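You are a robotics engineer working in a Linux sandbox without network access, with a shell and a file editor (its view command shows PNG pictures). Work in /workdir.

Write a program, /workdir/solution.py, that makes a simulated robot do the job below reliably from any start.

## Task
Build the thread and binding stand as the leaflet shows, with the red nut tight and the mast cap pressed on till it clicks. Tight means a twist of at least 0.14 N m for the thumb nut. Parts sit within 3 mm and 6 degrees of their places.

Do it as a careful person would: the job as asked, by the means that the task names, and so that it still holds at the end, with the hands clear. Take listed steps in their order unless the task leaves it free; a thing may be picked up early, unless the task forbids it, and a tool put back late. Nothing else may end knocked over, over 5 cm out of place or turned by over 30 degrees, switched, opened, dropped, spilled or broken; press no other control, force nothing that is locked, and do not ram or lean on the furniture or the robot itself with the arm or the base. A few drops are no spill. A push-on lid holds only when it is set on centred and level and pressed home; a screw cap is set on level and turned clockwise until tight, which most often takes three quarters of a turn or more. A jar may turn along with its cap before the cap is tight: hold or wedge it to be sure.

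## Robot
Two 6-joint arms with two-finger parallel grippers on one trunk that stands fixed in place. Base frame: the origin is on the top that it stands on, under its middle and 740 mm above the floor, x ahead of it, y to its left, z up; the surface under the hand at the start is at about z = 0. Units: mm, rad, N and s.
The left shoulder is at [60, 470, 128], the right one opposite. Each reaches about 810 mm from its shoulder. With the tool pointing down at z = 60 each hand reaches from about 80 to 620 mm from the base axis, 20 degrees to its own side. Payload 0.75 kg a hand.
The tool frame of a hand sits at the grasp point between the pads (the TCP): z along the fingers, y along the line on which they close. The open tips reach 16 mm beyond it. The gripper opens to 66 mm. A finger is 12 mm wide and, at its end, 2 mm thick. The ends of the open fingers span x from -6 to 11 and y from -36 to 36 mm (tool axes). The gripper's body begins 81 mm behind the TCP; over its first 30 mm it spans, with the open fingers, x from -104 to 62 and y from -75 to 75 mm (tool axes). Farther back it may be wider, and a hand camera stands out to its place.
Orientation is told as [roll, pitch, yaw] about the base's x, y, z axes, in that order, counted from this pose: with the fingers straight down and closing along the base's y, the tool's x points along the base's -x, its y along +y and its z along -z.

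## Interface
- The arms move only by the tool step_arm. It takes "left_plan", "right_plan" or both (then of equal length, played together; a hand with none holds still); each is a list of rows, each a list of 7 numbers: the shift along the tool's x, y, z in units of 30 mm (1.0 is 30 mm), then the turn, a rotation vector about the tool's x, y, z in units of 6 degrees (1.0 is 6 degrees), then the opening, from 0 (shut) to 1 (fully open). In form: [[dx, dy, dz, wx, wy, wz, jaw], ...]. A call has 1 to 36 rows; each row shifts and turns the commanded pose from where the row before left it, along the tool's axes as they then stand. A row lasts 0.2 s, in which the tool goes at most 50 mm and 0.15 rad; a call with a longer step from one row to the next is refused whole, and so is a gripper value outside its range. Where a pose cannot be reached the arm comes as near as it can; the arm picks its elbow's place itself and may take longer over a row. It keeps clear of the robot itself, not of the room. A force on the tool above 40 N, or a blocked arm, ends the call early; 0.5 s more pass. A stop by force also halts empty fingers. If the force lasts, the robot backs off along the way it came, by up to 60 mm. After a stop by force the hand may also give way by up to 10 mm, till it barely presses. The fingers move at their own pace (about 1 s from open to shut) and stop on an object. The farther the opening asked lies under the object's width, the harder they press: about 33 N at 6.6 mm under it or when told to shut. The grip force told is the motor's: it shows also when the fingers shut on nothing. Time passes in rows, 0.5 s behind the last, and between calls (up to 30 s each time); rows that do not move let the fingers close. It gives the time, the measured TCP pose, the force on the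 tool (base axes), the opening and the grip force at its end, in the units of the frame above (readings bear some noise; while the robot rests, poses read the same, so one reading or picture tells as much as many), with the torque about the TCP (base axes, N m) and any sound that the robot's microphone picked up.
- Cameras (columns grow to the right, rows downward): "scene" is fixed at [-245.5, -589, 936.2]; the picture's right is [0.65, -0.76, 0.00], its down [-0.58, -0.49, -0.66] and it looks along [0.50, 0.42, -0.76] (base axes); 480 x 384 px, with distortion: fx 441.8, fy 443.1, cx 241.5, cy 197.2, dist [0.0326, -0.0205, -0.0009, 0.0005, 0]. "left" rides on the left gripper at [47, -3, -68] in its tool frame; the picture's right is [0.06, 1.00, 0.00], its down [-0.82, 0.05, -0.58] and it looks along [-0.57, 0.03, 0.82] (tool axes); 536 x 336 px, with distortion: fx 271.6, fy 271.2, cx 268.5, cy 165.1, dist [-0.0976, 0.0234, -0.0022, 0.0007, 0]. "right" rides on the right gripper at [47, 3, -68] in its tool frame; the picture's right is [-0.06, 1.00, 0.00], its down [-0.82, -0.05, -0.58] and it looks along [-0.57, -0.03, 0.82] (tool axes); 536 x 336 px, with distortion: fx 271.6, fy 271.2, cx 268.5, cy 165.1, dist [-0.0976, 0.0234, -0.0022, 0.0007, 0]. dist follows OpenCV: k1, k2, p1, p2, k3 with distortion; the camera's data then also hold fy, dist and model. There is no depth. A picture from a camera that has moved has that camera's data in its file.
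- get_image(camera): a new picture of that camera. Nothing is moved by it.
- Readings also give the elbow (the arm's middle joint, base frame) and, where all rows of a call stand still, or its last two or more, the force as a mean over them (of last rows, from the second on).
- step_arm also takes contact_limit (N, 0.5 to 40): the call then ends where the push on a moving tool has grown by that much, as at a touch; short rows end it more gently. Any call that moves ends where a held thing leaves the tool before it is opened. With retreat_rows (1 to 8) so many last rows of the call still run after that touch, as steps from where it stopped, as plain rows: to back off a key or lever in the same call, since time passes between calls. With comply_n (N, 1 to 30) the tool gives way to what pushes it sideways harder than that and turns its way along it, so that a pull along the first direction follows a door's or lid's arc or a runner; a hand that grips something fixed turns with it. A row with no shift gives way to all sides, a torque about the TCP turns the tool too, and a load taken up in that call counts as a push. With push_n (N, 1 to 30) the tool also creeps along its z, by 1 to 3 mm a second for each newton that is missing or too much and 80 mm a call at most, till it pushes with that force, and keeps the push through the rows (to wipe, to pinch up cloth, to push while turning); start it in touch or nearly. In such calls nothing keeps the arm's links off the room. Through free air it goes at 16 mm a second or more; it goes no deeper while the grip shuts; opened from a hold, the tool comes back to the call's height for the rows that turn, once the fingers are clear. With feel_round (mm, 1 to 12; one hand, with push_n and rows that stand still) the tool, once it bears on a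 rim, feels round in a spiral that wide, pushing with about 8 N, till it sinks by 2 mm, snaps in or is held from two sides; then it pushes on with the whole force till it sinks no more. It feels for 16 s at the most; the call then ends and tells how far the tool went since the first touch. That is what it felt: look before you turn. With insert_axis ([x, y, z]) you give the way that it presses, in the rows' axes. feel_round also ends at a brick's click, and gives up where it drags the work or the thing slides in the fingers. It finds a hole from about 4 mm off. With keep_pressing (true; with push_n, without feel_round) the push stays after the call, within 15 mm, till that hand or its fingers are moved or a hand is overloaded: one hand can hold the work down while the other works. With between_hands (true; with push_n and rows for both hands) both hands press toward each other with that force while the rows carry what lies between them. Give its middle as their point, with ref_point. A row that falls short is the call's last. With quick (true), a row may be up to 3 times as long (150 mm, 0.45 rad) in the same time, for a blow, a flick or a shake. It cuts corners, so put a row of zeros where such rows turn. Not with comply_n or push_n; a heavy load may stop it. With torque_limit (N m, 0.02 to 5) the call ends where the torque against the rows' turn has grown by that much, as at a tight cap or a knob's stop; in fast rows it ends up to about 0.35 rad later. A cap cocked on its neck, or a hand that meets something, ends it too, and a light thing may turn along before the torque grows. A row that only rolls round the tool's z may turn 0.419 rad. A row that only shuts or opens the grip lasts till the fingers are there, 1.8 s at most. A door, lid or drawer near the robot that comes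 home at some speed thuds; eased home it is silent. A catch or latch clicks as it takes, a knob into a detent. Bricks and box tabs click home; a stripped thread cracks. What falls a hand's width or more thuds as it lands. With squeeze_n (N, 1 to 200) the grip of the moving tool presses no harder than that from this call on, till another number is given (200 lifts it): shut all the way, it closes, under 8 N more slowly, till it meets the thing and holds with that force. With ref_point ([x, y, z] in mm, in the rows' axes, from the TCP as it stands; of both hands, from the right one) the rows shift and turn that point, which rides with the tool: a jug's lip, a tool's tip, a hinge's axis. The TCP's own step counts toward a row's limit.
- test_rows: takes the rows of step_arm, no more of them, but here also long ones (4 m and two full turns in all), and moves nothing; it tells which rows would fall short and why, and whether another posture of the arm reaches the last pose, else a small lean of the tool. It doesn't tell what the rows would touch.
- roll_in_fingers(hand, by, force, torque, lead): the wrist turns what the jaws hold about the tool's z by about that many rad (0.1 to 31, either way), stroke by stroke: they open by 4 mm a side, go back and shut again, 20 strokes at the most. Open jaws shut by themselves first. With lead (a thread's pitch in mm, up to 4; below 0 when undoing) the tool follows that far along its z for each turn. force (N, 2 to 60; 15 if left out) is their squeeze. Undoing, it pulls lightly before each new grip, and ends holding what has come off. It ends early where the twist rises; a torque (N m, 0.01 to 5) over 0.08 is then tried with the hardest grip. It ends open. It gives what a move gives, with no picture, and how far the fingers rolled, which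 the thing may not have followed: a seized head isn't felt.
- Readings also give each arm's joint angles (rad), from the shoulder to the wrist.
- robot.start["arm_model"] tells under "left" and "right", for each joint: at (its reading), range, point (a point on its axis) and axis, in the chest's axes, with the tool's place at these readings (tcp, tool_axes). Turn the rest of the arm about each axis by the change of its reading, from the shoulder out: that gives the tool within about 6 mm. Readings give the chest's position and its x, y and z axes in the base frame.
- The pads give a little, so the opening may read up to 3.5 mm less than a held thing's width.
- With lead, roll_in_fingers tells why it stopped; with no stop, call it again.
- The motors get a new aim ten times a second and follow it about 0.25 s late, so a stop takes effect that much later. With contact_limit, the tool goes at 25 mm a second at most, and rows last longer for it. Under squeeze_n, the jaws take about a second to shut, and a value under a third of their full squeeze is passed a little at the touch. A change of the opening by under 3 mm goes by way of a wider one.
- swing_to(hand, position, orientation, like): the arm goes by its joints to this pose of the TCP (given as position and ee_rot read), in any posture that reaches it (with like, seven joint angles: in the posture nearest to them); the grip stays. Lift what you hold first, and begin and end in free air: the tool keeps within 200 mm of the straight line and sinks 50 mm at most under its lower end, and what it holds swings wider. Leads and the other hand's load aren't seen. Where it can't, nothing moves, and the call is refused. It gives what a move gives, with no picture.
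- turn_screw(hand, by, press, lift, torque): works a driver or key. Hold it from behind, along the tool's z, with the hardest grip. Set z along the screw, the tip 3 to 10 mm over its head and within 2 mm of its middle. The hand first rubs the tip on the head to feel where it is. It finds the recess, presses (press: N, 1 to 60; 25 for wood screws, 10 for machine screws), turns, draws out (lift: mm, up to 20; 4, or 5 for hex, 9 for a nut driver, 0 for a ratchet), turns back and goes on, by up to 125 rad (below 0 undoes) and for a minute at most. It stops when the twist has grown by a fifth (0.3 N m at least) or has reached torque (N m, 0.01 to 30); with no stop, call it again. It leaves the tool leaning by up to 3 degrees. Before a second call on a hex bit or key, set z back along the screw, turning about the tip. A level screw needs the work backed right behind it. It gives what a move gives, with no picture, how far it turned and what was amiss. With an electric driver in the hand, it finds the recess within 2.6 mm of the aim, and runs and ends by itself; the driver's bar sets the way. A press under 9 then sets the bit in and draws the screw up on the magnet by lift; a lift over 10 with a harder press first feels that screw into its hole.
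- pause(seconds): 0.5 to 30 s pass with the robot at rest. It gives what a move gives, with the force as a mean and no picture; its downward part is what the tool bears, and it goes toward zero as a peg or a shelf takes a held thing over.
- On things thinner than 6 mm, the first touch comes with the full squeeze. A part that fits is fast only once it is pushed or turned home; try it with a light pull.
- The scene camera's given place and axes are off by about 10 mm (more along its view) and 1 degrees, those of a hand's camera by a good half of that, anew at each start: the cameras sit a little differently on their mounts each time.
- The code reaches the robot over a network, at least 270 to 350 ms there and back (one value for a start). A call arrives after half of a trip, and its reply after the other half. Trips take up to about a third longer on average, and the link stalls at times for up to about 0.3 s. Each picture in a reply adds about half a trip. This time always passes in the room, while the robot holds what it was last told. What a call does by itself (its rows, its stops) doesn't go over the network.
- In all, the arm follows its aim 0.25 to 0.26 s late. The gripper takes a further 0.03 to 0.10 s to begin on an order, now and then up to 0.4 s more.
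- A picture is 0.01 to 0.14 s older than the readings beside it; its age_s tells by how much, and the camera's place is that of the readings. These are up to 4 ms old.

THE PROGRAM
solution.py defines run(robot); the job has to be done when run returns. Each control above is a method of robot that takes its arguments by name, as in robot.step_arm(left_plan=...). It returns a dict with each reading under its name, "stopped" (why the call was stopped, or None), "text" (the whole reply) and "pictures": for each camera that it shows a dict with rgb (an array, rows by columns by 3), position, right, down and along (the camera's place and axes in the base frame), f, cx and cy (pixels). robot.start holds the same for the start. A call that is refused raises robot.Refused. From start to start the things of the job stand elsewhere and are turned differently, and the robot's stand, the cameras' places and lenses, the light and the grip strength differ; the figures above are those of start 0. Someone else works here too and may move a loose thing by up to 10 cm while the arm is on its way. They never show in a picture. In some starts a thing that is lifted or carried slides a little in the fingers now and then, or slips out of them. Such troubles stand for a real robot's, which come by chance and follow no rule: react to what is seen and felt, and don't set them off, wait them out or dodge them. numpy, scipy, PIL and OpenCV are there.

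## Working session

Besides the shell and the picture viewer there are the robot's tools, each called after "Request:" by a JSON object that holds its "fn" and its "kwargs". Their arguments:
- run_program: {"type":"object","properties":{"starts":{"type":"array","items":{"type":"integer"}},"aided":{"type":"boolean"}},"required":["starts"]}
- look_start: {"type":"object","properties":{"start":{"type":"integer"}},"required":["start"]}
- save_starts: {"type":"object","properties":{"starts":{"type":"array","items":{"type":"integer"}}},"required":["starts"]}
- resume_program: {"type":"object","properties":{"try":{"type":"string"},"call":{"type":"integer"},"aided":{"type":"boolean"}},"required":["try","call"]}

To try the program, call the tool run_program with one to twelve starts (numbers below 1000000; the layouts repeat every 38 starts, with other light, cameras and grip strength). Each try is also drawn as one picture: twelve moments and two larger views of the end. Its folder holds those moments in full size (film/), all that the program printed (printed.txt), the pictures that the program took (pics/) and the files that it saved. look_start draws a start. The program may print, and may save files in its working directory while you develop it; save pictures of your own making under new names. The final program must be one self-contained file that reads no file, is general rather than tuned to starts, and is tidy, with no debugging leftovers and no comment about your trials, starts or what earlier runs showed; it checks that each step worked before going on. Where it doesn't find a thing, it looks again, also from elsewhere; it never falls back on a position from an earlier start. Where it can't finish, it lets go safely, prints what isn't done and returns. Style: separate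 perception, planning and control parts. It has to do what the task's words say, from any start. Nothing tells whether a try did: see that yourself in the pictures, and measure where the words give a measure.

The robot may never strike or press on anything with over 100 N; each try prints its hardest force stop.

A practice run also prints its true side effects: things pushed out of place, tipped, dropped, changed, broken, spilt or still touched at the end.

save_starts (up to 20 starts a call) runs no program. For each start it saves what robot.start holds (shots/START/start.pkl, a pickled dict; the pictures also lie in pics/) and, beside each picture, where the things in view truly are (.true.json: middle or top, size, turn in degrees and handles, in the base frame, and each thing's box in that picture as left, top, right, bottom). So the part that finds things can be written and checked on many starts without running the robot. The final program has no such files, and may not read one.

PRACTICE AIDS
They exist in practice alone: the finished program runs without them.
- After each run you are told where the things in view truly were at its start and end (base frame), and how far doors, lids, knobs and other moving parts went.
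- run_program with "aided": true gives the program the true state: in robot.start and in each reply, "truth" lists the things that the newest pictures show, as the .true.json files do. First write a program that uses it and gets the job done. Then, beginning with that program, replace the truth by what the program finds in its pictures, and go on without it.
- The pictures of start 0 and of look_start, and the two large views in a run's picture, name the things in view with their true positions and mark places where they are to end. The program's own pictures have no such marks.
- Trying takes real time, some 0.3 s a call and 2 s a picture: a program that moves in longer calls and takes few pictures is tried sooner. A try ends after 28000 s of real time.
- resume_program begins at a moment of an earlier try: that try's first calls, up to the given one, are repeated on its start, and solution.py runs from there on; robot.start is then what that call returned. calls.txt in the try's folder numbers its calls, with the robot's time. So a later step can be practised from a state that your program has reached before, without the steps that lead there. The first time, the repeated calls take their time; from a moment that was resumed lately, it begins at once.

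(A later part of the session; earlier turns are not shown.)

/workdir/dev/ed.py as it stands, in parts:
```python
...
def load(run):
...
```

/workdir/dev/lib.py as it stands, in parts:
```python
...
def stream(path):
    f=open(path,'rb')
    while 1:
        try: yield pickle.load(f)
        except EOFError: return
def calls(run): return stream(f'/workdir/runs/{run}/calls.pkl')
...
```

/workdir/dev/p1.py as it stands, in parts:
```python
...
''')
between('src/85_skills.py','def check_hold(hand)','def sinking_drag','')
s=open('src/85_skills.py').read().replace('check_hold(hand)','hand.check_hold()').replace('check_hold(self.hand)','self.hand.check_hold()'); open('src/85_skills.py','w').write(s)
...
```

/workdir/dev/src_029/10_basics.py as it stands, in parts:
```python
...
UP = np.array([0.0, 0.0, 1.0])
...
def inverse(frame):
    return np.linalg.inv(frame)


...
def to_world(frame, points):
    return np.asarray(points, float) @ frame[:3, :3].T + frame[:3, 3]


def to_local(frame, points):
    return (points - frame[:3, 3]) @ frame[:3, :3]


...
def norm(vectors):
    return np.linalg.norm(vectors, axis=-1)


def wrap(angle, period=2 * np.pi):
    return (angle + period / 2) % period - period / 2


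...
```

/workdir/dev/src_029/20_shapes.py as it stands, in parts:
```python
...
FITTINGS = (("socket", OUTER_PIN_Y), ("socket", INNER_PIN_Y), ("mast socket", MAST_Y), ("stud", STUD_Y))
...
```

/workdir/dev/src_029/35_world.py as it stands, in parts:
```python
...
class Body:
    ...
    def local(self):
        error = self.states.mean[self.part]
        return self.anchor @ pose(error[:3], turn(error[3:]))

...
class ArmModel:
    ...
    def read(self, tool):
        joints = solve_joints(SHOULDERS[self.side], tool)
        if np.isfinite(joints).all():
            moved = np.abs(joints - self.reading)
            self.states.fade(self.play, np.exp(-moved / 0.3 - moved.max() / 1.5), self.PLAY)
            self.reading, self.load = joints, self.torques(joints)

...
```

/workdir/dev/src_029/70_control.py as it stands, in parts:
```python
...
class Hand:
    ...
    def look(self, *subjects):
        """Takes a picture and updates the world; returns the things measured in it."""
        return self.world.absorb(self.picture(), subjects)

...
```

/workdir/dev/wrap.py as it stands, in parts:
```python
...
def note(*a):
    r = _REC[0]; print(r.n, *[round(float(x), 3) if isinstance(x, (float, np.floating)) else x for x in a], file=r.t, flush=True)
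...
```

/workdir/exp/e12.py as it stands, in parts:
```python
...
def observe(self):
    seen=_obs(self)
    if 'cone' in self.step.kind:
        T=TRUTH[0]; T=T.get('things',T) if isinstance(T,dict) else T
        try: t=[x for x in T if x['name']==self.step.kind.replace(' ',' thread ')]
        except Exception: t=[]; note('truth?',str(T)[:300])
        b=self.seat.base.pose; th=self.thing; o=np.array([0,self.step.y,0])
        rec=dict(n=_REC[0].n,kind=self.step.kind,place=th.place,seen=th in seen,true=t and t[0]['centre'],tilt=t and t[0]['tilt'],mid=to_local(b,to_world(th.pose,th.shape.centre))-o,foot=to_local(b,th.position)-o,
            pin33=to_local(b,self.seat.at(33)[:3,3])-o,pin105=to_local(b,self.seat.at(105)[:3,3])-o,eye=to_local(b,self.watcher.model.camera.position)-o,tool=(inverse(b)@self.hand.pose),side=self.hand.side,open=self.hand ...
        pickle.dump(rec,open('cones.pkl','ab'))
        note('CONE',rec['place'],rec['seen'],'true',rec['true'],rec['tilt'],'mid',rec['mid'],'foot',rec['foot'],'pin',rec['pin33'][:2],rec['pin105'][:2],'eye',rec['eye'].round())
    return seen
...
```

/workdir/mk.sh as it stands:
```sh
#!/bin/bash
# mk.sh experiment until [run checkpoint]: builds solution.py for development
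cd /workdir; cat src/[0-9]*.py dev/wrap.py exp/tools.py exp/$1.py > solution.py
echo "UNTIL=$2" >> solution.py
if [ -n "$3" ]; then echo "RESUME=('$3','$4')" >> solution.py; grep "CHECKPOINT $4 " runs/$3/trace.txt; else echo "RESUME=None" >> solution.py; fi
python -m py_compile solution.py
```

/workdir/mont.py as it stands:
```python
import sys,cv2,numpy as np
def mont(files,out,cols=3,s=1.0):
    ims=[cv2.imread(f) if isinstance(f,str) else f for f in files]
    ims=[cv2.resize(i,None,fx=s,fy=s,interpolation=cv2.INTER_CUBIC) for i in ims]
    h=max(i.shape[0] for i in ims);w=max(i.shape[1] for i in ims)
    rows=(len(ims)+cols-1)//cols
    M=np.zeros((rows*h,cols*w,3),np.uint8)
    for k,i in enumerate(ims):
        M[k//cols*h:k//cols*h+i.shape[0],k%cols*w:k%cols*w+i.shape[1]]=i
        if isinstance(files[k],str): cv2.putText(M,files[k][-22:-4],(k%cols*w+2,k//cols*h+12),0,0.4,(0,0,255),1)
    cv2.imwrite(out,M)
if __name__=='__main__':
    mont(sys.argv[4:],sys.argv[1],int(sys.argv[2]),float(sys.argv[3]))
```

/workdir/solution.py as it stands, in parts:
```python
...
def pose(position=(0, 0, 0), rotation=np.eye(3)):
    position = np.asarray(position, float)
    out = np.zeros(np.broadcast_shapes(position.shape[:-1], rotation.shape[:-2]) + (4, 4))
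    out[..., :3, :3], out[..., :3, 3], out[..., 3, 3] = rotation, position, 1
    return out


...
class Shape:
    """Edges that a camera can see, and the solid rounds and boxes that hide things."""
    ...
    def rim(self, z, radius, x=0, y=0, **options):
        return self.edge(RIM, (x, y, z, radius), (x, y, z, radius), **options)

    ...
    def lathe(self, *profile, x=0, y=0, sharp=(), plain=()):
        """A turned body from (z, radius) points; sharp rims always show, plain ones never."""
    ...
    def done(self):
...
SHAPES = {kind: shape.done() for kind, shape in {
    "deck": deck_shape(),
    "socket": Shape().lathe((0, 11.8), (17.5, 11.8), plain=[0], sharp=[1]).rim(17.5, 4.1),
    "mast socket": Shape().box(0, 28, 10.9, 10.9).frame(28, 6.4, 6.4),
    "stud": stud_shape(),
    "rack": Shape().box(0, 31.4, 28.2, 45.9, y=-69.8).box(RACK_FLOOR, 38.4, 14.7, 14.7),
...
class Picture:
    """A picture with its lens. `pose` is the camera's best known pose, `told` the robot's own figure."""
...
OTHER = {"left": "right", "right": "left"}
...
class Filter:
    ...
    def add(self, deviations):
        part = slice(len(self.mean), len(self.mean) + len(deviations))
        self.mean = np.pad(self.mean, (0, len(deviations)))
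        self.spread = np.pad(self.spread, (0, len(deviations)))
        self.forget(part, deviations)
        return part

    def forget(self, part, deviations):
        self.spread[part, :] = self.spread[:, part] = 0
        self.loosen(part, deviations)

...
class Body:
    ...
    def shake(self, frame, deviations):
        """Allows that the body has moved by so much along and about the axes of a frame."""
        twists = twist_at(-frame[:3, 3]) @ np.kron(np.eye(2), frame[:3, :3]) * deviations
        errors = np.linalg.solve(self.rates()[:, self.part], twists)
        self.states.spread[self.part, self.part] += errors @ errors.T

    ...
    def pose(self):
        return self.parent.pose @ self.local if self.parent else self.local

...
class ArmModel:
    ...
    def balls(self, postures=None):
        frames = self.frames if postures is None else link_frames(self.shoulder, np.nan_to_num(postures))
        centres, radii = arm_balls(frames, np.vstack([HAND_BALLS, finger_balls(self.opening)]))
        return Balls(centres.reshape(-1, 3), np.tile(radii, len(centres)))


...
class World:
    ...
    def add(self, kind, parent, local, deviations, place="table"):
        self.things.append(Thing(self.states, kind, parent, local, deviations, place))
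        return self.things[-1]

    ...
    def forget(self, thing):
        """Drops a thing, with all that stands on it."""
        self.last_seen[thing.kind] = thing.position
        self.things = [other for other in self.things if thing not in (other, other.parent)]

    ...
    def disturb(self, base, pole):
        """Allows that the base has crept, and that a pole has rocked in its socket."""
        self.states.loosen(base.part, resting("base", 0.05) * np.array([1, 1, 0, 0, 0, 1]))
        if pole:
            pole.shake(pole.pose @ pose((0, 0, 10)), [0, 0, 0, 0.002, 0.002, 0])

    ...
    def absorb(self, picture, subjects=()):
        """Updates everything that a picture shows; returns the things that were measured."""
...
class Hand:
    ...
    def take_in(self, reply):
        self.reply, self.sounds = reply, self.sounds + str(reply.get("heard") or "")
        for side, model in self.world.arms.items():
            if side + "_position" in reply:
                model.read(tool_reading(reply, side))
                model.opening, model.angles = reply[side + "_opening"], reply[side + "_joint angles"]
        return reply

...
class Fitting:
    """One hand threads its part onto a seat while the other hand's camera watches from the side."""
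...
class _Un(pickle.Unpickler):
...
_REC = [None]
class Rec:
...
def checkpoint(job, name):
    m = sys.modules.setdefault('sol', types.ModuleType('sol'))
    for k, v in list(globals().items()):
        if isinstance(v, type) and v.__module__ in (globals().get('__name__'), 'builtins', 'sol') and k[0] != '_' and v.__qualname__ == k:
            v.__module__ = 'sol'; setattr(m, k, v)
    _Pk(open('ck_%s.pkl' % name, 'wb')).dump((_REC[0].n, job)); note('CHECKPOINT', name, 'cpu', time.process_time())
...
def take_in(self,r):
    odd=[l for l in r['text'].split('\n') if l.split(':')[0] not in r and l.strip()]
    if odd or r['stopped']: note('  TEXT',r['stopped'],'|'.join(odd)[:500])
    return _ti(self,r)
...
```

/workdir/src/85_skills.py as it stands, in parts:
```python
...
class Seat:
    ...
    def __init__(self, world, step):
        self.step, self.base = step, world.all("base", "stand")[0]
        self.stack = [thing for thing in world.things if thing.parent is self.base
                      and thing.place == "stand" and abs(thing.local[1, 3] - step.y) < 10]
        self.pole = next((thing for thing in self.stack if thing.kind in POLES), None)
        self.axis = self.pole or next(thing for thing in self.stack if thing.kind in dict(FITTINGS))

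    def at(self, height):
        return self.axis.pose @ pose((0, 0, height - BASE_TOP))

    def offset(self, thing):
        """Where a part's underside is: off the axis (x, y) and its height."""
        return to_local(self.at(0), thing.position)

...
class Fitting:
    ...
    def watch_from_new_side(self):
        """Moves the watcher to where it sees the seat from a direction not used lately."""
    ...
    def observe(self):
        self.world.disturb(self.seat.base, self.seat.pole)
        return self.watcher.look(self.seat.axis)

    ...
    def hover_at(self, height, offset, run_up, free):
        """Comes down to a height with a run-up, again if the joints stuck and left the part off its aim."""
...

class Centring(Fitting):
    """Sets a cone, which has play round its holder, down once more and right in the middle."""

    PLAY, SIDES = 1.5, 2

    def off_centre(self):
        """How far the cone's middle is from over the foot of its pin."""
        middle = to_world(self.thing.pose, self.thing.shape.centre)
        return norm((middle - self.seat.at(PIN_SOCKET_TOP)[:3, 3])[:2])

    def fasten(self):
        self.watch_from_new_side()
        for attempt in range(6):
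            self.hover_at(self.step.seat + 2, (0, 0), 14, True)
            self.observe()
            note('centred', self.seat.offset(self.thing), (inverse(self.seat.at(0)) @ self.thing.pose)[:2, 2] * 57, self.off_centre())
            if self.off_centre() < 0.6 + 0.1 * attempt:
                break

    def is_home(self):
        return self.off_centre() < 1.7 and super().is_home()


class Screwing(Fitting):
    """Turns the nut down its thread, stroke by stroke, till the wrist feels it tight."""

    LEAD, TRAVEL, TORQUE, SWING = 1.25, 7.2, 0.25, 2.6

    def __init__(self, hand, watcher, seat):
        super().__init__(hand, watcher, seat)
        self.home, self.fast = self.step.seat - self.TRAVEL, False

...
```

```bash
cd /workdir; python - <<'E'
p='src/85_skills.py'; s=open(p).read()
a=s[s.index('class Centring(Fitting):'):s.index('class Screwing(Fitting):')]
b='''class Centring(Fitting):
    """Sets a cone, which has play round its holder, down once more and right over the socket."""

    PLAY, SIDES = 1.5, 2

    @property
    def off_centre(self):
        return norm(to_local(self.seat.at(0), to_world(self.thing.pose, self.thing.shape.centre))[:2])

    def fasten(self):
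        self.seat.axis = self.seat.fitting
        self.watch_from_new_side()
        for attempt in range(6):
            self.hover_at(self.step.seat + 2, (0, 0), 14, True)
            self.observe()
            note('centred', self.seat.offset(self.thing), (inverse(self.seat.at(0)) @ self.thing.pose)[:2, 2] * 57, self.off_centre)
            if self.off_centre < 0.6 + 0.1 * attempt:
                break

    def is_home(self):
        return self.off_centre < 1.7 and super().is_home()


'''
s=s.replace(a,b)
a="""        self.axis = self.pole or next(thing for thing in self.stack if thing.kind in dict(FITTINGS))
"""
b="""        self.fitting = next(thing for thing in self.stack if thing.kind in dict(FITTINGS))
        self.axis = self.pole or self.fitting
"""
assert a in s; s=s.replace(a,b)
a="return self.watcher.look(self.seat.axis)"
b="return self.watcher.look(self.seat.pole or self.seat.fitting)"
assert a in s; s=s.replace(a,b)
open(p,'w').write(s)
p='exp/e12.py'; s=open(p).read()
s=s.replace("pin33=to_local(b,self.seat.at(33)[:3,3])-o,pin105=to_local(b,self.seat.at(105)[:3,3])-o,","pin33=to_local(b,to_world(self.seat.pole.pose,18*UP))-o,pin105=to_local(b,to_world(self.seat.pole.pose,90*UP))-o,stack={x.kind:x.local[:3,3]-o for x in self.seat.stack},alltrue=[(x['name'],x['centre']) for x in T],")
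open(p,'w').write(s)
E
./mk.sh e12 10
```

```text
(no output)
```

Request:
{"fn": "run_program", "kwargs": {"starts": [80,77,78,74], "aided": true}}

```text
start 80: the program ran to its end; ended at 1124 s after 609 calls; force stops 0; side effects: none; picture: runs/030_start80/film.png
truly, at the start (base frame, mm): spool pin middle [451.0, 102.0, 56.0], turned -85.0 degrees; cone plate middle [470.0, 472.0, 8.0], turned 32.0 degrees; foam ring middle [98.0, 294.0, 5.0], turned -75.0 degrees; cone holder middle [126.0, -314.0, 21.0], turned -67.0 degrees; blue thread cone middle [274.0, 460.0, 60.0], turned -5.0 degrees; spool pin middle [455.0, 54.0, 56.0], turned -85.0 degrees; cone plate middle [448.0, 265.0, 8.0], turned -78.0 degrees; foam ring middle [291.0, 257.0, 5.0], turned -27.0 degrees; cone holder middle [88.0, -88.0, 21.0], turned -59.0 degrees; yellow thread cone middle [574.0, 138.0, 60.0], turned -123.0 degrees; felt brake ring middle [557.0, -446.0, 4.0], turned -10.0 degrees; reel disc middle [324.0, -339.0, 8.0], turned -86.0 degrees; reel disc middle [500.0, -336.0, 8.0], turned -82.0 degrees; small binding roll middle [303.0, -568.0, 11.0], turned -96.0 degrees; brass collar middle [164.0, -74.0, 6.0], turned 119.0 degrees; square mast middle [446.0, 150.0, 129.0], turned -85.0 degrees
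truly, at the end (base frame, mm): cone plate middle [340.0, 98.0, 40.0], turned -28.0 degrees; foam ring middle [339.0, -28.0, 40.0], turned 77.0 degrees; blue thread cone middle [340.0, 96.0, 105.0], turned -49.0 degrees; cone plate middle [340.0, -27.0, 40.0], turned -105.0 degrees; yellow thread cone middle [340.0, -28.0, 105.0], turned -150.0 degrees; felt brake ring middle [557.0, -446.0, 4.0], turned -10.0 degrees; reel disc middle [324.0, -339.0, 8.0], turned -86.0 degrees; reel disc middle [500.0, -336.0, 8.0], turned -82.0 degrees; small binding roll middle [303.0, -568.0, 11.0], turned -96.0 degrees; brass collar middle [164.0, -74.0, 6.0], turned 119.0 degrees; square mast middle [446.0, 150.0, 129.0], turned -85.0 degrees; guide arm middle [228.0, 69.0, 6.0], turned -107.0 degrees; thumb nut middle [464.0, -45.0, 8.0], turned 61.0 degrees; mast cap middle [456.0, -221.0, 8.0], turned 20.0 degrees
all done

start 77: the program ran to its end; ended at 1535 s after 745 calls; force stops 0; side effects: none; picture: runs/030_start77/film.png
truly, at the start (base frame, mm): spool pin middle [475.0, 157.0, 56.0], turned -90.0 degrees; cone plate middle [199.0, 207.0, 8.0], turned -62.0 degrees; foam ring middle [167.0, -69.0, 5.0], turned 126.0 degrees; cone holder middle [100.0, -251.0, 21.0], turned -26.0 degrees; blue thread cone middle [363.0, 306.0, 60.0], turned -101.0 degrees; spool pin middle [475.0, 109.0, 56.0], turned -90.0 degrees; cone plate middle [358.0, 431.0, 8.0], turned 152.0 degrees; foam ring middle [169.0, 97.0, 5.0], turned 176.0 degrees; cone holder middle [173.0, -223.0, 21.0], turned -172.0 degrees; yellow thread cone middle [533.0, 294.0, 60.0], turned -173.0 degrees; felt brake ring middle [137.0, -362.0, 4.0], turned -28.0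 degrees; reel disc middle [328.0, -285.0, 8.0], turned -90.0 degrees; reel disc middle [494.0, -284.0, 8.0], turned -89.0 degrees; small binding roll middle [368.0, -579.0, 11.0], turned 175.0 degrees; brass collar middle [398.0, -435.0, 6.0], turned -168.0 degrees; square mast middle [475.0, 205.0, 129.0], turned -90.0 degrees
truly, at the end (base frame, mm): cone plate middle [340.0, 147.0, 40.0], turned -51.0 degrees; foam ring middle [340.0, 24.0, 40.0], turned 141.0 degrees; blue thread cone middle [340.0, 147.0, 105.0], turned -128.0 degrees; cone plate middle [340.0, 23.0, 40.0], turned 92.0 degrees; foam ring middle [339.0, 148.0, 40.0], turned -174.0 degrees; yellow thread cone middle [340.0, 23.0, 105.0], turned -172.0 degrees; felt brake ring middle [137.0, -362.0, 4.0], turned -28.0 degrees; reel disc middle [328.0, -285.0, 8.0], turned -90.0 degrees; reel disc middle [494.0, -284.0, 8.0], turned -89.0 degrees; small binding roll middle [368.0, -579.0, 11.0], turned 175.0 degrees; brass collar middle [398.0, -435.0, 6.0], turned -168.0 degrees; square mast middle [475.0, 205.0, 129.0], turned -90.0 degrees; guide arm middle [485.0, -78.0, 6.0], turned -101.0 degrees; thumb nut middle [442.0, 39.0, 8.0], turned 54.0 degrees; mast cap middle [416.0, -377.0, 8.0], turned -98.0 degrees; pin block middle [475.0, 157.0, 19.0], turned -90.0 degrees
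Setback with the blue cone: the blue cone is not home.
Setback with the blue cone: the blue cone is not home.
Setback with the blue cone: the blue cone is not home.
Setback with the blue cone: the blue cone is not home.
Setback with the blue cone: the blue cone is not home.
Setback with the yellow cone: the yellow cone is not home.
all done

start 78: the program ran to its end; ended at 1004 s after 544 calls; force stops 0; side effects: none; picture: runs/030_start78/film.png
truly, at the start (base frame, mm): spool pin middle [416.0, 168.0, 56.0], turned -81.0 degrees; cone plate middle [252.0, 376.0, 8.0], turned 148.0 degrees; foam ring middle [149.0, 168.0, 5.0], turned 73.0 degrees; cone holder middle [152.0, -1.0, 21.0], turned -169.0 degrees; blue thread cone middle [76.0, 325.0, 60.0], turned 92.0 degrees; spool pin middle [423.0, 120.0, 56.0], turned -81.0 degrees; cone plate middle [415.0, 346.0, 8.0], turned -6.0 degrees; foam ring middle [91.0, 75.0, 5.0], turned -90.0 degrees; cone holder middle [141.0, -138.0, 21.0], turned 27.0 degrees; yellow thread cone middle [507.0, 526.0, 60.0], turned -157.0 degrees; felt brake ring middle [407.0, -450.0, 4.0], turned 35.0 degrees; reel disc middle [281.0, -239.0, 8.0], turned -91.0 degrees; reel disc middle [438.0, -217.0, 8.0], turned -2.0 degrees; small binding roll middle [226.0, -461.0, 11.0], turned -132.0 degrees; brass collar middle [340.0, -404.0, 6.0], turned -13.0 degrees; square mast middle [409.0, 215.0, 129.0], turned -81.0 degrees
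truly, at the end (base frame, mm): cone plate middle [290.0, 73.0, 40.0], turned 117.0 degrees; blue thread cone middle [289.0, 196.0, 105.0], turned 137.0 degrees; cone plate middle [290.0, 197.0, 40.0], turned -37.0 degrees; yellow thread cone middle [290.0, 75.0, 105.0], turned 144.0 degrees; felt brake ring middle [407.0, -450.0, 4.0], turned 35.0 degrees; reel disc middle [281.0, -239.0, 8.0], turned -91.0 degrees; reel disc middle [438.0, -217.0, 8.0], turned -2.0 degrees; small binding roll middle [226.0, -461.0, 11.0], turned -132.0 degrees; brass collar middle [340.0, -404.0, 6.0], turned -13.0 degrees; square mast middle [409.0, 215.0, 129.0], turned -82.0 degrees; guide arm middle [442.0, -34.0, 6.0], turned -14.0 degrees; thumb nut middle [477.0, -105.0, 8.0], turned 33.0 degrees; mast cap middle [199.0, -117.0, 8.0], turned -58.0 degrees; pin block middle [416.0, 168.0, 19.0], turned -82.0 degrees
all done

start 74: the program ran to its end; ended at 1157 s after 590 calls; force stops 0; side effects: none; picture: runs/030_start74/film.png
truly, at the start (base frame, mm): spool pin middle [427.0, 108.0, 56.0], turned -69.0 degrees; cone plate middle [158.0, 223.0, 8.0], turned 176.0 degrees; foam ring middle [104.0, 113.0, 5.0], turned 150.0 degrees; cone holder middle [137.0, -124.0, 21.0], turned 147.0 degrees; blue thread cone middle [170.0, 341.0, 60.0], turned 160.0 degrees; spool pin middle [445.0, 63.0, 56.0], turned -69.0 degrees; cone plate middle [400.0, 276.0, 8.0], turned -80.0 degrees; foam ring middle [139.0, -42.0, 5.0], turned -58.0 degrees; cone holder middle [447.0, -163.0, 21.0], turned -6.0 degrees; yellow thread cone middle [504.0, 395.0, 60.0], turned -6.0 degrees; felt brake ring middle [505.0, -452.0, 4.0], turned -46.0 degrees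; reel disc middle [234.0, -345.0, 8.0], turned -113.0 degrees; reel disc middle [441.0, -323.0, 8.0], turned -86.0 degrees; small binding roll middle [345.0, -569.0, 11.0], turned -136.0 degrees; brass collar middle [416.0, -453.0, 6.0], turned 39.0 degrees; square mast middle [410.0, 153.0, 129.0], turned -69.0 degrees
truly, at the end (base frame, mm): cone plate middle [290.0, -28.0, 40.0], turned 173.0 degrees; blue thread cone middle [290.0, 99.0, 105.0], turned 142.0 degrees; cone plate middle [290.0, 98.0, 40.0], turned -110.0 degrees; foam ring middle [290.0, -29.0, 40.0], turned -9.0 degrees; yellow thread cone middle [290.0, -28.0, 105.0], turned -46.0 degrees; felt brake ring middle [505.0, -452.0, 4.0], turned -46.0 degrees; reel disc middle [234.0, -345.0, 8.0], turned -113.0 degrees; reel disc middle [441.0, -323.0, 8.0], turned -86.0 degrees; small binding roll middle [345.0, -569.0, 11.0], turned -136.0 degrees; brass collar middle [416.0, -453.0, 6.0], turned 39.0 degrees; square mast middle [410.0, 153.0, 129.0], turned -69.0 degrees; guide arm middle [390.0, -96.0, 6.0], turned -101.0 degrees; thumb nut middle [159.0, -191.0, 8.0], turned -168.0 degrees; mast cap middle [441.0, -67.0, 8.0], turned -118.0 degrees
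Setback with the blue cone: the blue cone is not in the fingers.
all done
```

```bash
cd /workdir; cp dev/final_029.py solution.py; grep -E "CONE|=====|SETBACK" runs/030_start77/trace.txt | sed -n '9,75p' | sed -e 's/ foot \[[^]]*\]//' -e 's/ pin .* eye/ eye/' -e 's/\.0//g' -e 's/CONE //' -e 's/True true //' | cut -c1-120
```

```text
337 ===== 8 blue cone
360 hand [341, 148, 189] 0 mid [  2.8    2.35 194.76] eye [-106. -188.  168.]
362 hand [341, 148, 189] 0 mid [  2.38   1.65 194.85] eye [-206.  -60.  162.]
378 hand [339, 147, 105] 0 mid [  0.11   0.36 110.58] eye [-206.  -58.  162.]
380 hand [339, 147, 105] 0 mid [ -0.7    0.83 110.78] eye [  57. -209.  173.]
383 hand [339, 146, 105] 2 mid [ -0.47   0.18 1113] eye [  57. -209.  172.]
388 hand [340, 146, 106] 2 mid [  0.56   0.56 111.37] eye [  56. -209.  170.]
391 seat [340, 148, 105] 0 mid [  0.32   2.28 110.3 ] eye [  56. -209.  169.]
393 seat [340, 148, 105] 0 mid [  1.52   2.92 110.3 ] eye [-107. -188.  168.]
395 seat [340, 148, 105] 0 mid [  2.21   1.78 110.24] eye [-208.  -59.  167.]
397 seat [340, 148, 105] 0 mid [  0.26   2.69 110.75] eye [  76. -267.  186.]
397 SETBACK the blue cone is not home
408 hand [340, 148, 105] 0 mid [  0.7    1.41 110.16] eye [-111. -186.  169.]
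410 hand [340, 148, 105] 0 mid [  0.63   1.11 110.48] eye [-208.  -59.  168.]
412 hand [340, 148, 105] 0 mid [ -0.11   1.75 110.7 ] eye [  56. -206.  169.]
417 hand [340, 147, 105] 1 mid [ -04   1.11 110.67] eye [  56. -206.  167.]
420 hand [340, 146, 105] 2 mid [ -0.18   0.23 110.71] eye [  56. -207.  166.]
423 seat [339, 148, 105] 0 mid [ -0.49   1.76 110.33] eye [  56. -206.  166.]
425 seat [339, 148, 105] 0 mid [  0.34   2.13 110.11] eye [-105. -192.  168.]
427 seat [339, 148, 105] 0 mid [  1.27   1.5  110.42] eye [-209.  -59.  166.]
429 seat [339, 148, 105] 0 mid [ -0.55   2.52 110.47] eye [  73. -265.  189.]
429 SETBACK the blue cone is not home
440 hand [339, 147, 105] 1 mid [ -0.21   1.12 110.27] eye [-105. -187.  169.]
442 hand [339, 147, 105] 1 mid [ -0.     0.57 110.76] eye [-208.  -58.  167.]
444 hand [339, 147, 105] 1 mid [ -0.34   0.56 110.83] eye [  58. -210.  168.]
449 hand [340, 147, 105] 1 mid [ -05   0.25 110.75] eye [  58. -210.  166.]
452 seat [340, 148, 105] 0 mid [  0.38   1.31 110.41] eye [  58. -210.  165.]
454 seat [340, 148, 105] 0 mid [  0.67   0.72 110.59] eye [-107. -189.  168.]
454 ===== again
465 hand [339, 147, 105] 1 mid [  0.39   0.7  110.69] eye [ -56. -210.  168.]
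467 hand [340, 147, 105] 1 mid [  0.63   0.31 110.67] eye [-207.  -58.  164.]
469 hand [340, 147, 105] 1 mid [ -0.24   0.91 110.79] eye [  59. -210.  170.]
472 hand [340, 145, 106] 2 mid [  0.14  -0.86 111.12] eye [  58. -211.  168.]
477 hand [340, 145, 106] 2 mid [ -0.4   -0.68 111.35] eye [  58. -211.  167.]
480 hand [341, 146, 105] 1 mid [  0.71   0.24 110.67] eye [  58. -210.  166.]
483 seat [341, 147, 105] 0 mid [  0.85   1.47 110.47] eye [  58. -211.  166.]
485 seat [341, 147, 105] 0 mid [  1.24   0.53 110.62] eye [-107. -190.  169.]
485 ===== again
496 hand [341, 148, 105] 0 mid [  1.99   1.71 110.57] eye [ -57. -207.  167.]
498 hand [341, 147, 105] 0 mid [  2.52   0.76 110.58] eye [-210.  -57.  168.]
500 hand [341, 147, 105] 0 mid [  1.18   1.72 110.61] eye [  59. -212.  170.]
503 hand [340, 146, 105] 2 mid [ -0.41  -0.31 1112] eye [  59. -212.  168.]
506 hand [341, 146, 105] 2 mid [  0.78   0.42 110.85] eye [  58. -212.  167.]
509 hand [340, 146, 106] 2 mid [ -0.24   0.21 110.9 ] eye [  58. -212.  166.]
512 seat [340, 149, 105] 0 mid [ -0.28   2.1  110.41] eye [  58. -212.  166.]
514 seat [340, 149, 105] 0 mid [  0.84   2.65 110.38] eye [-107. -189.  168.]
516 seat [340, 149, 105] 0 mid [  1.74   1.98 110.29] eye [-210.  -57.  167.]
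518 seat [340, 149, 105] 0 mid [ -0.27   2.82 110.76] eye [  73. -268.  186.]
518 SETBACK the blue cone is not home
529 hand [339, 148, 105] 1 mid [ -0.35   1.62 110.7 ] eye [ -56. -210.  166.]
531 hand [339, 148, 105] 1 mid [  02   0.78 110.7 ] eye [-206.  -59.  169.]
533 hand [339, 148, 105] 1 mid [ -15   1.73 110.51] eye [  60. -210.  169.]
536 hand [339, 145, 105] 2 mid [ -0.83  -0.7  110.79] eye [  60. -210.  168.]
539 hand [339, 146, 105] 2 mid [ -0.88   0.63 110.91] eye [  59. -210.  167.]
542 hand [340, 146, 105] 2 mid [  0.16   0.13 110.88] eye [  59. -210.  165.]
545 seat [340, 148, 105] 0 mid [  0.17   1.82 110.33] eye [  59. -210.  165.]
547 seat [340, 148, 105] 0 mid [  1.28   2.31 110.37] eye [-106. -189.  169.]
549 seat [340, 148, 105] 0 mid [  2.32   1.65 110.31] eye [-209.  -58.  168.]
551 seat [340, 148, 105] 0 mid [  0.11   2.72 110.76] eye [  76. -265.  188.]
551 SETBACK the blue cone is not home
562 hand [340, 148, 105] 1 mid [  0.37   1.45 110.66] eye [ -57. -210.  166.]
564 hand [340, 148, 105] 1 mid [  0.7    11 110.69] eye [-208.  -59.  165.]
566 hand [340, 148, 105] 0 mid [ -03   1.77 110.59] eye [  60. -207.  168.]
569 hand [340, 146, 105] 2 mid [ -0.18   0.55 110.8 ] eye [  59. -208.  167.]
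572 seat [340, 149, 105] 0 mid [ -0.     2.1  110.45] eye [  59. -208.  166.]
574 seat [340, 149, 105] 0 mid [  0.92   2.59 110.28] eye [-108. -191.  168.]
576 seat [340, 149, 105] 0 mid [  1.65   1.91 110.22] eye [-206.  -59.  166.]
```

```bash
cd /workdir; cat > dev/cn.py <<'E'
import sys; sys.path.insert(0,'/workdir/dev')
from lib import *
rows=[]
for d in sorted(glob.glob('/workdir/runs/%s_start*'%sys.argv[1])):
    R=list(stream(d+'/cones.pkl'))
    def off(r):
        if not r['true']: return np.array([np.nan]*2)
        x,y=r['true'][:2]; y0=47.3 if 'blue' in r['kind'] else 22.8
        return np.array([wrap(x-340,50),wrap(y-y0,50)])
    for i,r in enumerate(R):
        if r['place']=='hand' and i+1<len(R) and R[i+1]['place']=='seat':
            j=i+1
            while j+1<len(R) and R[j+1]['place']=='seat': j+=1
            a=R[j]; t=r['tool']; ay=t[:2,1]/norm(t[:2,1]); ax=np.array([ay[1],-ay[0]]); M=np.array([ax,ay])
            print(d[-2:],r['kind'][:1],r['side'][0],r['n'],'held est',r['mid'],'true',off(r),r['tilt'],'| after est',a['mid'][:2],'true',off(a),'| shift tool',M@(off(a)-off(r)),M@(a['mid']-r['mid'])[:2],'lean %.0f'%np.degrees(np.arccos(-t[2,2])),ay)
            rows.append(np.r_[r['mid'][:2],off(r),a['mid'][:2],off(a),a['stack']['socket'][:2],a['pin33'][:2],a['stack']['plate'][:2]])
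A=np.array(rows); rms=lambda x:np.sqrt(np.nanmean(x**2,0))
print('held est',rms(A[:,:2]),'held true',rms(A[:,2:4]),'err',rms(A[:,:2]-A[:,2:4]))
print('after est',rms(A[:,4:6]),'true',rms(A[:,6:8]),'err nominal',rms(A[:,4:6]-A[:,6:8]),*[(k,rms(A[:,4:6]-A[:,j:j+2]-A[:,6:8])) for k,j in (('socket',8),('pin',10),('plate',12))])
print('true shift',rms(A[:,6:8]-A[:,2:4]))
E
python dev/cn.py 030
```

```text
74 b l 404 held est [ -0.09  -0.16 110.87] true [ 0.  -2.3] 2 | after est [-0.71  1.08] true [-1.   0.7] | shift tool [-3.11  0.59] [-1.39  0.06] lean 2 [0.87 0.49]
74 b l 427 held est [ -0.25  -0.05 110.61] true [ 0.  -0.3] 0 | after est [0.14 0.71] true [ 0.  -0.3] | shift tool [0. 0.] [-0.47  0.71] lean 0 [0.87 0.49]
74 b l 465 held est [  0.01   0.88 111.11] true [0.  0.7] 0 | after est [-0.03  1.58] true [0.  1.7] | shift tool [-0.87  0.5 ] [-0.63  0.32] lean 1 [0.87 0.5 ]
74 y l 511 held est [ -0.29  -0.28 110.77] true [-1.   0.2] 0 | after est [-0.3  -0.26] true [-1.   0.2] | shift tool [0. 0.] [-0.02 -0.  ] lean 21 [0.87 0.5 ]
74 y r 540 held est [  0.36   0.24 110.61] true [ 0.  -0.8] 1 | after est [ 0.76 -0.52] true [ 0.  -0.8] | shift tool [0. 0.] [-0.47 -0.72] lean 10 [-0.87  0.49]
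74 y r 581 held est [  0.01   0.28 113.35] true [-1.  -0.8] 1 | after est [ 0.03 -1.17] true [ 0.  -0.8] | shift tool [ 0.5  -0.86] [-1.24 -0.75] lean 10 [-0.86  0.5 ]
77 b l 388 held est [  0.56   0.56 111.37] true [ 0.  -1.3] 2 | after est [0.26 2.69] true [0.  0.7] | shift tool [-1.4   1.42] [-1.71  1.3 ] lean 2 [0.7  0.71]
77 b l 420 held est [ -0.18   0.23 110.71] true [ 0.  -1.3] 2 | after est [-0.55  2.52] true [-1.   0.7] | shift tool [-2.13  0.67] [-1.91  1.32] lean 2 [0.72 0.69]
77 b l 449 held est [ -0.05   0.25 110.75] true [ 0.  -0.3] 1 | after est [0.67 0.72] true [0.  0.7] | shift tool [-0.71  0.71] [0.17 0.84] lean 0 [0.71 0.71]
77 b l 480 held est [  0.71   0.24 110.67] true [ 1.  -1.3] 1 | after est [1.24 0.53] true [ 1.  -0.3] | shift tool [-0.71  0.71] [0.17 0.58] lean 2 [0.71 0.71]
77 b l 509 held est [ -0.24   0.21 110.9 ] true [ 0.  -1.3] 2 | after est [-0.27  2.82] true [0.  1.7] | shift tool [-2.1   2.14] [-1.85  1.85] lean 3 [0.7  0.71]
77 b l 542 held est [  0.16   0.13 110.88] true [ 0.  -1.3] 2 | after est [0.11 2.72] true [0.  0.7] | shift tool [-1.41  1.41] [-1.87  1.8 ] lean 2 [0.71 0.71]
77 b l 569 held est [ -0.18   0.55 110.8 ] true [ 0.  -1.3] 2 | after est [-0.17  3.12] true [0.  1.7] | shift tool [-2.1   2.15] [-1.78  1.85] lean 1 [0.7  0.72]
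77 b l 613 held est [ -0.14  -0.51 110.47] true [ 0.  -2.3] 2 | after est [-0.12  0.26] true [ 0.  -0.3] | shift tool [-1.41  1.42] [-0.53  0.55] lean 1 [0.7  0.71]
77 y l 657 held est [ -0.27   0.32 110.66] true [0.  1.2] 2 | after est [1.59 2.53] true [1.  2.2] | shift tool [-0.34  1.37] [-0.93  2.73] lean 12 [0.86 0.52]
77 y l 685 held est [ -0.21  -0.37 109.47] true [0.  0.2] 1 | after est [0.75 0.41] true [1.  1.2] | shift tool [-0.35  1.37] [-0.19  1.22] lean 20 [0.86 0.51]
77 y l 711 held est [ -0.26  -0.37 111.78] true [0.  0.2] 1 | after est [0.37 0.1 ] true [0.  0.2] | shift tool [0. 0.] [-0.1   0.78] lean 20 [0.87 0.49]
77 y l 735 held est [ -0.37   0.25 113.39] true [-1.   1.2] 1 | after est [-0.01  0.07] true [0.  0.2] | shift tool [1.37 0.35] [0.33 0.21] lean 20 [0.86 0.51]
78 b l 377 held est [  0.16  -0.31 111.54] true [ 0.  -1.3] 0 | after est [ 0.54 -0.58] true [ 0.  -1.3] | shift tool [0. 0.] [0.46 0.08] lean 2 [0.71 0.7 ]
78 b l 410 held est [  0.65   0.25 110.88] true [ 0.  -0.3] 1 | after est [1.45 0.44] true [ 0.  -0.3] | shift tool [0. 0.] [0.44 0.7 ] lean 0 [0.7  0.71]
78 b l 440 held est [ -0.56  -0.46 111.63] true [-1.  -1.3] 0 | after est [0.3  0.26] true [-1.  -1.3] | shift tool [0. 0.] [0.1  1.11] lean 0 [0.71 0.7 ]
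78 y l 486 held est [  0.17  -0.5  112.56] true [0.  0.2] 0 | after est [-0.24 -0.72] true [0.  0.2] | shift tool [0. 0.] [-0.02 -0.46] lean 1 [0.86 0.51]
78 y l 509 held est [ -0.39  -0.41 110.8 ] true [-1.   0.2] 0 | after est [-0.2  -0.29] true [0.  0.2] | shift tool [0.51 0.86] [-0.01  0.23] lean 10 [0.86 0.51]
78 y l 535 held est [  0.17   0.37 111.01] true [0.  1.2] 1 | after est [0.56 1.46] true [0.  2.2] | shift tool [-0.85  0.52] [-0.72  0.9 ] lean 9 [0.85 0.52]
80 b l 422 held est [  0.07  -0.4  113.76] true [-1.  -0.3] 1 | after est [ 0.66 -0.51] true [ 0.  -0.3] | shift tool [0.71 0.7 ] [0.5  0.34] lean 3 [0.7  0.71]
80 b l 445 held est [ -0.39   0.29 110.59] true [-1.  -0.3] 0 | after est [-0.47  0.51] true [-1.  -0.3] | shift tool [0. 0.] [-0.22  0.1 ] lean 10 [0.71 0.71]
80 b l 479 held est [  0.27   0.2  111.31] true [ 0.  -1.3] 0 | after est [0.34 0.36] true [ 0.  -0.3] | shift tool [-0.71  0.71] [-0.06  0.17] lean 10 [0.71 0.71]
80 y l 536 held est [  0.31  -0.67 110.89] true [ 1.  -0.8] 2 | after est [-0.56 -0.26] true [-1.   0.2] | shift tool [-1.91 -1.16] [-0.81 -0.52] lean 18 [0.85 0.53]
80 y r 577 held est [  0.62  -0.44 111.15] true [ 1.  -0.8] 1 | after est [ 0.6  -1.72] true [ 1.  -1.8] | shift tool [-0.87 -0.5 ] [-1.12 -0.62] lean 9 [-0.87  0.5 ]
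80 y r 600 held est [ -0.03  -0.18 110.39] true [0.  0.2] 1 | after est [-0.25 -0.97] true [ 0.  -0.8] | shift tool [-0.86 -0.5 ] [-0.8  -0.22] lean 9 [-0.86  0.5 ]
held est [0.33 0.38] held true [0.58 1.06] err [0.45 1.09]
after est [0.61 1.41] true [0.58 1.03] err nominal [0.53 0.9 ] ('socket', array([0.51, 0.85])) ('pin', array([0.44, 0.74])) ('plate', array([0.46, 0.64]))
true shift [0.63 1.34]
```

```bash
cd /workdir; cat > dev/rp.py <<'E'
import sys,os,pickle,copy as cp,io
run=sys.argv[1]; d='/tmp/rp_'+run; os.makedirs(d,exist_ok=True); os.chdir(d)
exec(open('/workdir/runs/%s/solution.py'%run).read())
run_=sys.argv[1]
def stream(path):
    f=open(path,'rb')
    while 1:
        try: yield pickle.load(f)
        except EOFError: return
LOG=[None]
class Fake:
    class Refused(Exception): pass
    def __init__(s): s.it=stream('/workdir/runs/%s/calls.pkl'%run_); s.start=next(s.it)[3]
    def __getattr__(s,name):
        def call(**kw):
            while 1:
                n,nm,k,r=next(s.it)
                if n>=_REC[0].n: break
            assert nm==name,(n,nm,name)
            if 'refused' in r: raise s.Refused(r['refused'])
            if LOG[0] is not None: LOG[0].append((nm,k,r if nm=='get_image' else {a:b for a,b in r.items() if a!='pictures'}))
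            return r
        return call
Rec.put=lambda *a:None
K=[0]
_f=Centring.fasten
def fasten(self):
    K[0]+=1; checkpoint(self,'f%d'%K[0]); LOG[0]=[]; _f(self); LOG[0].append(('leave',None,None))
Centring.fasten=fasten
_c=Fitting.check
def check(self):
    try: _c(self)
    finally: pickle.dump(LOG[0],open('log_f%d.pkl'%K[0],'wb')); LOG[0]=None
Centring.check=check
RESUME=(run_,'8')
run(Fake())
E
export OMP_NUM_THREADS=1 OPENBLAS_NUM_THREADS=1; time (printf "030_start77\n030_start74\n030_start80\n030_start78\n" | timeout 560 xargs -P2 -n1 python dev/rp.py); ls /tmp/rp_*/log*|wc -l
```

```text
Setback with the blue cone: the blue cone is not in the fingers.
all done
Setback with the blue cone: the blue cone is not home.
Setback with the blue cone: the blue cone is not home.
Setback with the blue cone: the blue cone is not home.
Setback with the blue cone: the blue cone is not home.
Setback with the blue cone: the blue cone is not home.
Setback with the yellow cone: the yellow cone is not home.
all done
all done
all done
30
real	1m31.434s
user	2m30.344s
sys	0m4.947s
```

```bash
cd /workdir; cat > dev/rv.py <<'E'
import sys,os,pickle,glob
os.makedirs('/tmp/rv',exist_ok=True); os.chdir('/tmp/rv')
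exec(open('/workdir/runs/030_start77/solution.py').read())
note=lambda *a:None
def cone(d0,d1,d2):
    shape = Shape().lathe((10, 34+d0), (102, 24.6+d1), (108, 16), sharp=[0], plain=[2])
    return shape.lathe((108, 12+d2), (120, 12+d2), sharp=[0, 1]).rim(120, 9).done()
def trial(tilt=0.012,shake=0,d=(0,0,0),views=2,dump=None):
    SHAPES['blue cone']=cone(*d); SHAPES['yellow cone']=cone(*d); rows=[]
    for f in sorted(glob.glob('/tmp/rp_*/log_f*.pkl')):
        n,F=_Un(open(f.replace('log_','ck_'),'rb')).load(); F.seat.axis=F.seat.fitting; after=0
        for nm,k,r in pickle.load(open(f,'rb')):
            if nm=='leave':
                seat=F.seat; kind=F.step.kind
                local = pose(to_local(seat.base.pose, seat.at(F.expected)[:3, 3]))
                F.world.forget(F.thing); F.thing=F.world.add(kind,seat.base,local,[1.5,1.5,1,tilt,tilt,0.03],'seat'); F.hand.held=None; after=1
            elif nm=='get_image':
                if after>1: F.thing.shake(F.thing.pose,[0,0,0,shake,shake,0])
                W=F.watcher; F.world.disturb(F.seat.base,F.seat.pole)
                p=Picture(W.side,r['pictures'][W.side],W.model.opening,F.world.arms[OTHER[W.side]].balls()); F.world.absorb(p,[F.seat.pole])
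                t=[x for x in r['truth'] if x['name']==F.step.kind.replace(' ',' thread ')][0]
                after+=after>0
                if dump is not None and after: dump.append((p,F.thing.pose,F.step.kind,[(x.shape,x.pose) for x in F.world.things if x is not F.thing]))
                if after>views: break
            else: F.hand.take_in(r)
        x,y=t['centre'][:2]; true=np.array([wrap(x-340,50),wrap(y-(47.3 if 'blue' in kind else 22.8),50)])
        b=seat.base.pose; o=np.array([0,F.step.y,0]); th=F.thing; S={x.kind:(x.local[:3,3]-o)[:2] for x in seat.stack}
        rows.append(np.r_[true,(to_local(b,th.position)-o)[:2],(to_local(b,to_world(th.pose,th.shape.centre))-o)[:2],S['socket'],S['pin'],S['plate'],'blue' in kind])
    A=np.array(rows); rms=lambda x:np.sqrt(np.mean(x**2,0))
    print(tilt,shake,d,views,'| foot',rms(A[:,2:4]-A[:,6:8]-A[:,:2]),'mid',rms(A[:,4:6]-A[:,6:8]-A[:,:2]),'mid-plate',rms(A[:,4:6]-A[:,10:12]-A[:,:2]),'mean b',(A[:,4:6]-A[:,6:8]-A[:,:2])[A[:,-1]>0].mean(0),'y',(A[:,4:6]-A[:,6:8]-A[:,:2])[A[:,-1]==0].mean(0),'plate b',A[A[:,-1]>0,10:12].mean(0),'y',A[A[:,-1]==0,10:12].mean(0),flush=True)
    return A
if __name__=='__main__':
    for a in sys.argv[1:]: eval('trial(%s)'%a)
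E
export OMP_NUM_THREADS=1 OPENBLAS_NUM_THREADS=1; time (python dev/rv.py "0.012" "0.003" "0.003,d=(-.2,-.2,0)" & python dev/rv.py "0.003,d=(0,-.3,0)" "0.003,d=(-.3,0,0)" "0.003,d=(.2,.2,0)"; wait)
```

```text
0.003 0 (0, -0.3, 0) 2 | foot [0.37 0.57] mid [0.39 0.57] mid-plate [0.46 0.63] mean b [0.28 0.12] y [ 0.08 -0.44] plate b [0.11 0.55] y [ 0.22 -0.37]
0.012 0 (0, 0, 0) 2 | foot [0.45 0.69] mid [0.49 0.62] mid-plate [0.49 0.55] mean b [0.41 0.42] y [ 0.14 -0.45] plate b [0.11 0.55] y [ 0.22 -0.38]
0.003 0 (-0.3, 0, 0) 2 | foot [0.38 0.61] mid [0.39 0.58] mid-plate [0.49 0.68] mean b [0.24 0.04] y [ 0.03 -0.42] plate b [0.11 0.55] y [ 0.22 -0.38]
0.003 0 (0, 0, 0) 2 | foot [0.41 0.58] mid [0.44 0.59] mid-plate [0.47 0.58] mean b [0.35 0.31] y [ 0.08 -0.43] plate b [0.11 0.55] y [ 0.22 -0.38]
0.003 0 (0.2, 0.2, 0) 2 | foot [0.56 0.71] mid [0.6  0.74] mid-plate [0.56 0.62] mean b [0.47 0.62] y [ 0.13 -0.44] plate b [0.11 0.56] y [ 0.22 -0.38]
0.003 0 (-0.2, -0.2, 0) 2 | foot [0.38 0.6 ] mid [0.39 0.58] mid-plate [0.5  0.69] mean b [0.24 0.01] y [ 0.06 -0.44] plate b [0.11 0.55] y [ 0.22 -0.37]
real	2m10.883s
user	4m14.116s
sys	0m3.001s
```

```bash
cd /workdir; cat > /tmp/g.py <<'E'
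import glob,os,collections
os.chdir('/tmp/rv'); exec(open('/workdir/runs/030_start77/solution.py').read())
D=collections.defaultdict(list)
for f in glob.glob('/workdir/runs/027_*/ck_1[9].pkl'):
    n,job=_Un(open(f,'rb')).load()
    for t in job.world.things:
        if t.place=='stand' and t.parent: D[(round(t.local[1,3]/20),t.kind)].append(t.local[:3,3])
for k in sorted(D): print(k,len(D[k]),np.mean(D[k],0),np.std(D[k],0))
E
python /tmp/g.py; grep -h -B3 "centred" runs/030_start77/trace.txt | grep -E "move|centred" | head -24 | cut -c1-130; grep -B12 "SETBACK" runs/030_start74/trace.txt | cut -c1-150
```

```text
(-6, 'collar') 11 [   0.25 -122.83   72.13] [0.22 0.33 0.14]
(-6, 'disc') 22 [   0.05 -123.06   44.02] [ 0.24  0.27 12.46]
(-6, 'felt') 11 [   0.05 -122.73   24.23] [0.14 0.17 0.16]
(-6, 'nut') 11 [   0.   -123.02   85.66] [0.16 0.19 0.24]
(-6, 'roll') 11 [  -0.04 -123.23   35.24] [0.51 0.42 0.28]
(-6, 'stud') 11 [  -0.   -122.73   14.95] [0.08 0.13 0.1 ]
(1, 'foam') 11 [-0.04 20.45 36.2 ] [0.7  0.76 0.1 ]
(1, 'holder') 11 [ 0.26 20.79 48.13] [0.3  0.42 0.1 ]
(1, 'pin') 11 [ 0.05 20.72 14.98] [0.13 0.09 0.06]
(1, 'plate') 11 [ 0.18 20.55 33.07] [0.32 0.27 0.12]
(1, 'socket') 11 [-0.05 20.68 14.98] [0.09 0.07 0.06]
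(1, 'yellow cone') 11 [-0.09 21.12 45.27] [1.3  0.66 0.12]
(4, 'cap') 11 [  0.09  82.67 253.16] [0.55 0.5  0.23]
(4, 'guide') 11 [  0.13  82.82 240.45] [0.54 0.35 0.21]
(4, 'mast') 11 [ 0.26 82.79 14.85] [0.26 0.11 0.06]
(4, 'mast socket') 11 [ 0.25 82.87 14.91] [0.25 0.11 0.05]
(7, 'blue cone') 11 [  0.06 145.23  45.58] [0.75 0.84 0.14]
(7, 'foam') 11 [ -0.04 145.29  36.25] [0.55 0.67 0.07]
(7, 'holder') 11 [  0.34 145.13  48.2 ] [0.12 0.33 0.21]
(7, 'pin') 11 [  0.24 145.01  14.94] [0.15 0.13 0.1 ]
(7, 'plate') 11 [  0.2  145.23  33.12] [0.21 0.26 0.15]
(7, 'socket') 11 [  0.04 144.94  14.92] [0.17 0.11 0.05]
382    move left 5 err [-0.34 -0.35 -0.46] F [1.1, -1.6, 2.6] 50.6
383 centred [-0.76  0.04 46.14] [0.15 0.08] 0.6
387    move left 4 err [ 0.37  0.23 -0.66] F [0.6, -0.4, 2.6] 50.6
388 centred [ 0.51  0.32 46.48] [-0.05  0.17] 0.685
416    move left 5 err [-0.14  1.11 -0.69] F [0.0, -1.2, 3.3] 50.2
417 centred [ 0.06  0.68 45.78] [-0.18  0.33] 1.064
419    move left 5 err [-0.01 -0.   -1.02] F [1.9, -2.3, 4.1] 50.2
420 centred [-0.42  0.14 45.82] [0.12 0.03] 0.333
448    move left 5 err [ 0.02 -0.03 -0.41] F [0.8, -1.6, 4.7] 50.6
449 centred [ 0.05  0.32 45.86] [-0.17 -0.11] 0.245
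471    move left 5 err [ 0.19 -1.13 -0.32] F [0.9, -1.2, 2.6] 50.5
472 centred [ 0.12 -1.08 46.23] [-0.06  0.14] 0.921
476    move left 5 err [-0.48 -0.92 -0.44] F [0.3, -0.6, 1.7] 50.5
477 centred [-0.36 -0.6  46.46] [-0.11 -0.12] 0.882
479    move left 5 err [ 0.67  0.21 -0.91] F [-0.9, 1.9, 1.8] 50.5
480 centred [ 0.84 -0.19 45.79] [-0.19  0.33] 0.645
502    move left 4 err [-0.2  -0.73 -0.55] F [1.8, -3.0, 2.9] 50.7
503 centred [-0.47 -0.31 46.14] [-0.03 -0.05] 0.618
505    move left 5 err [ 0.57  0.25 -0.52] F [0.2, -1.0, 2.1] 50.7
506 centred [ 0.86  0.21 45.97] [-0.14  0.13] 0.785
508    move left 5 err [-0.29  0.   -0.69] F [1.2, 0.0, 2.2] 50.5
509 centred [-0.19  0.15 46.02] [-0.12 -0.01] 0.356
535    move left 4 err [-0.77 -0.95 -0.98] F [2.1, -2.2, 9.5] 50.4
536 centred [-0.8  -0.88 45.91] [-0.1   0.11] 1.188
331 ===== 8 blue cone
331 carry left -1.13 [178.76 342.72  -0.  ] 100.5 0.0 False
332    move right 21 err [ 1.07  0.37 -2.48] F [6.1, 1.8, 3.6] 38.6
334    move left 23 err [ 1.44  1.   -0.67] F [6.9, -2.1, 3.4] 66.0
337    move left 8 err [ 0.41 -1.83  1.19] F [4.2, -3.9, 3.2] 66.0
338    look left 11 failed ['base'] []
339    move left 4 err [ 0.52 -0.76  2.03] F [-1.0, -0.4, 4.0] 66.0
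340    look left 7 failed [] []
341    move left 6 err [-0.1   0.7   0.35] F [0.9, 0.0, 3.1] 66.0
343    move left 5 err [-0.78  0.22 -2.55] F [0.3, -1.2, -6.5] 50.8
344    look left 6 failed [] [] blue cone [ 3.11  0.09 99.9 ] [-0.64  0.03]
345   TEXT stopped in row 9 (left hand): the held thing left the tool; the commanded pose is now the measured one 
346 SETBACK the blue cone is not in the fingers
```

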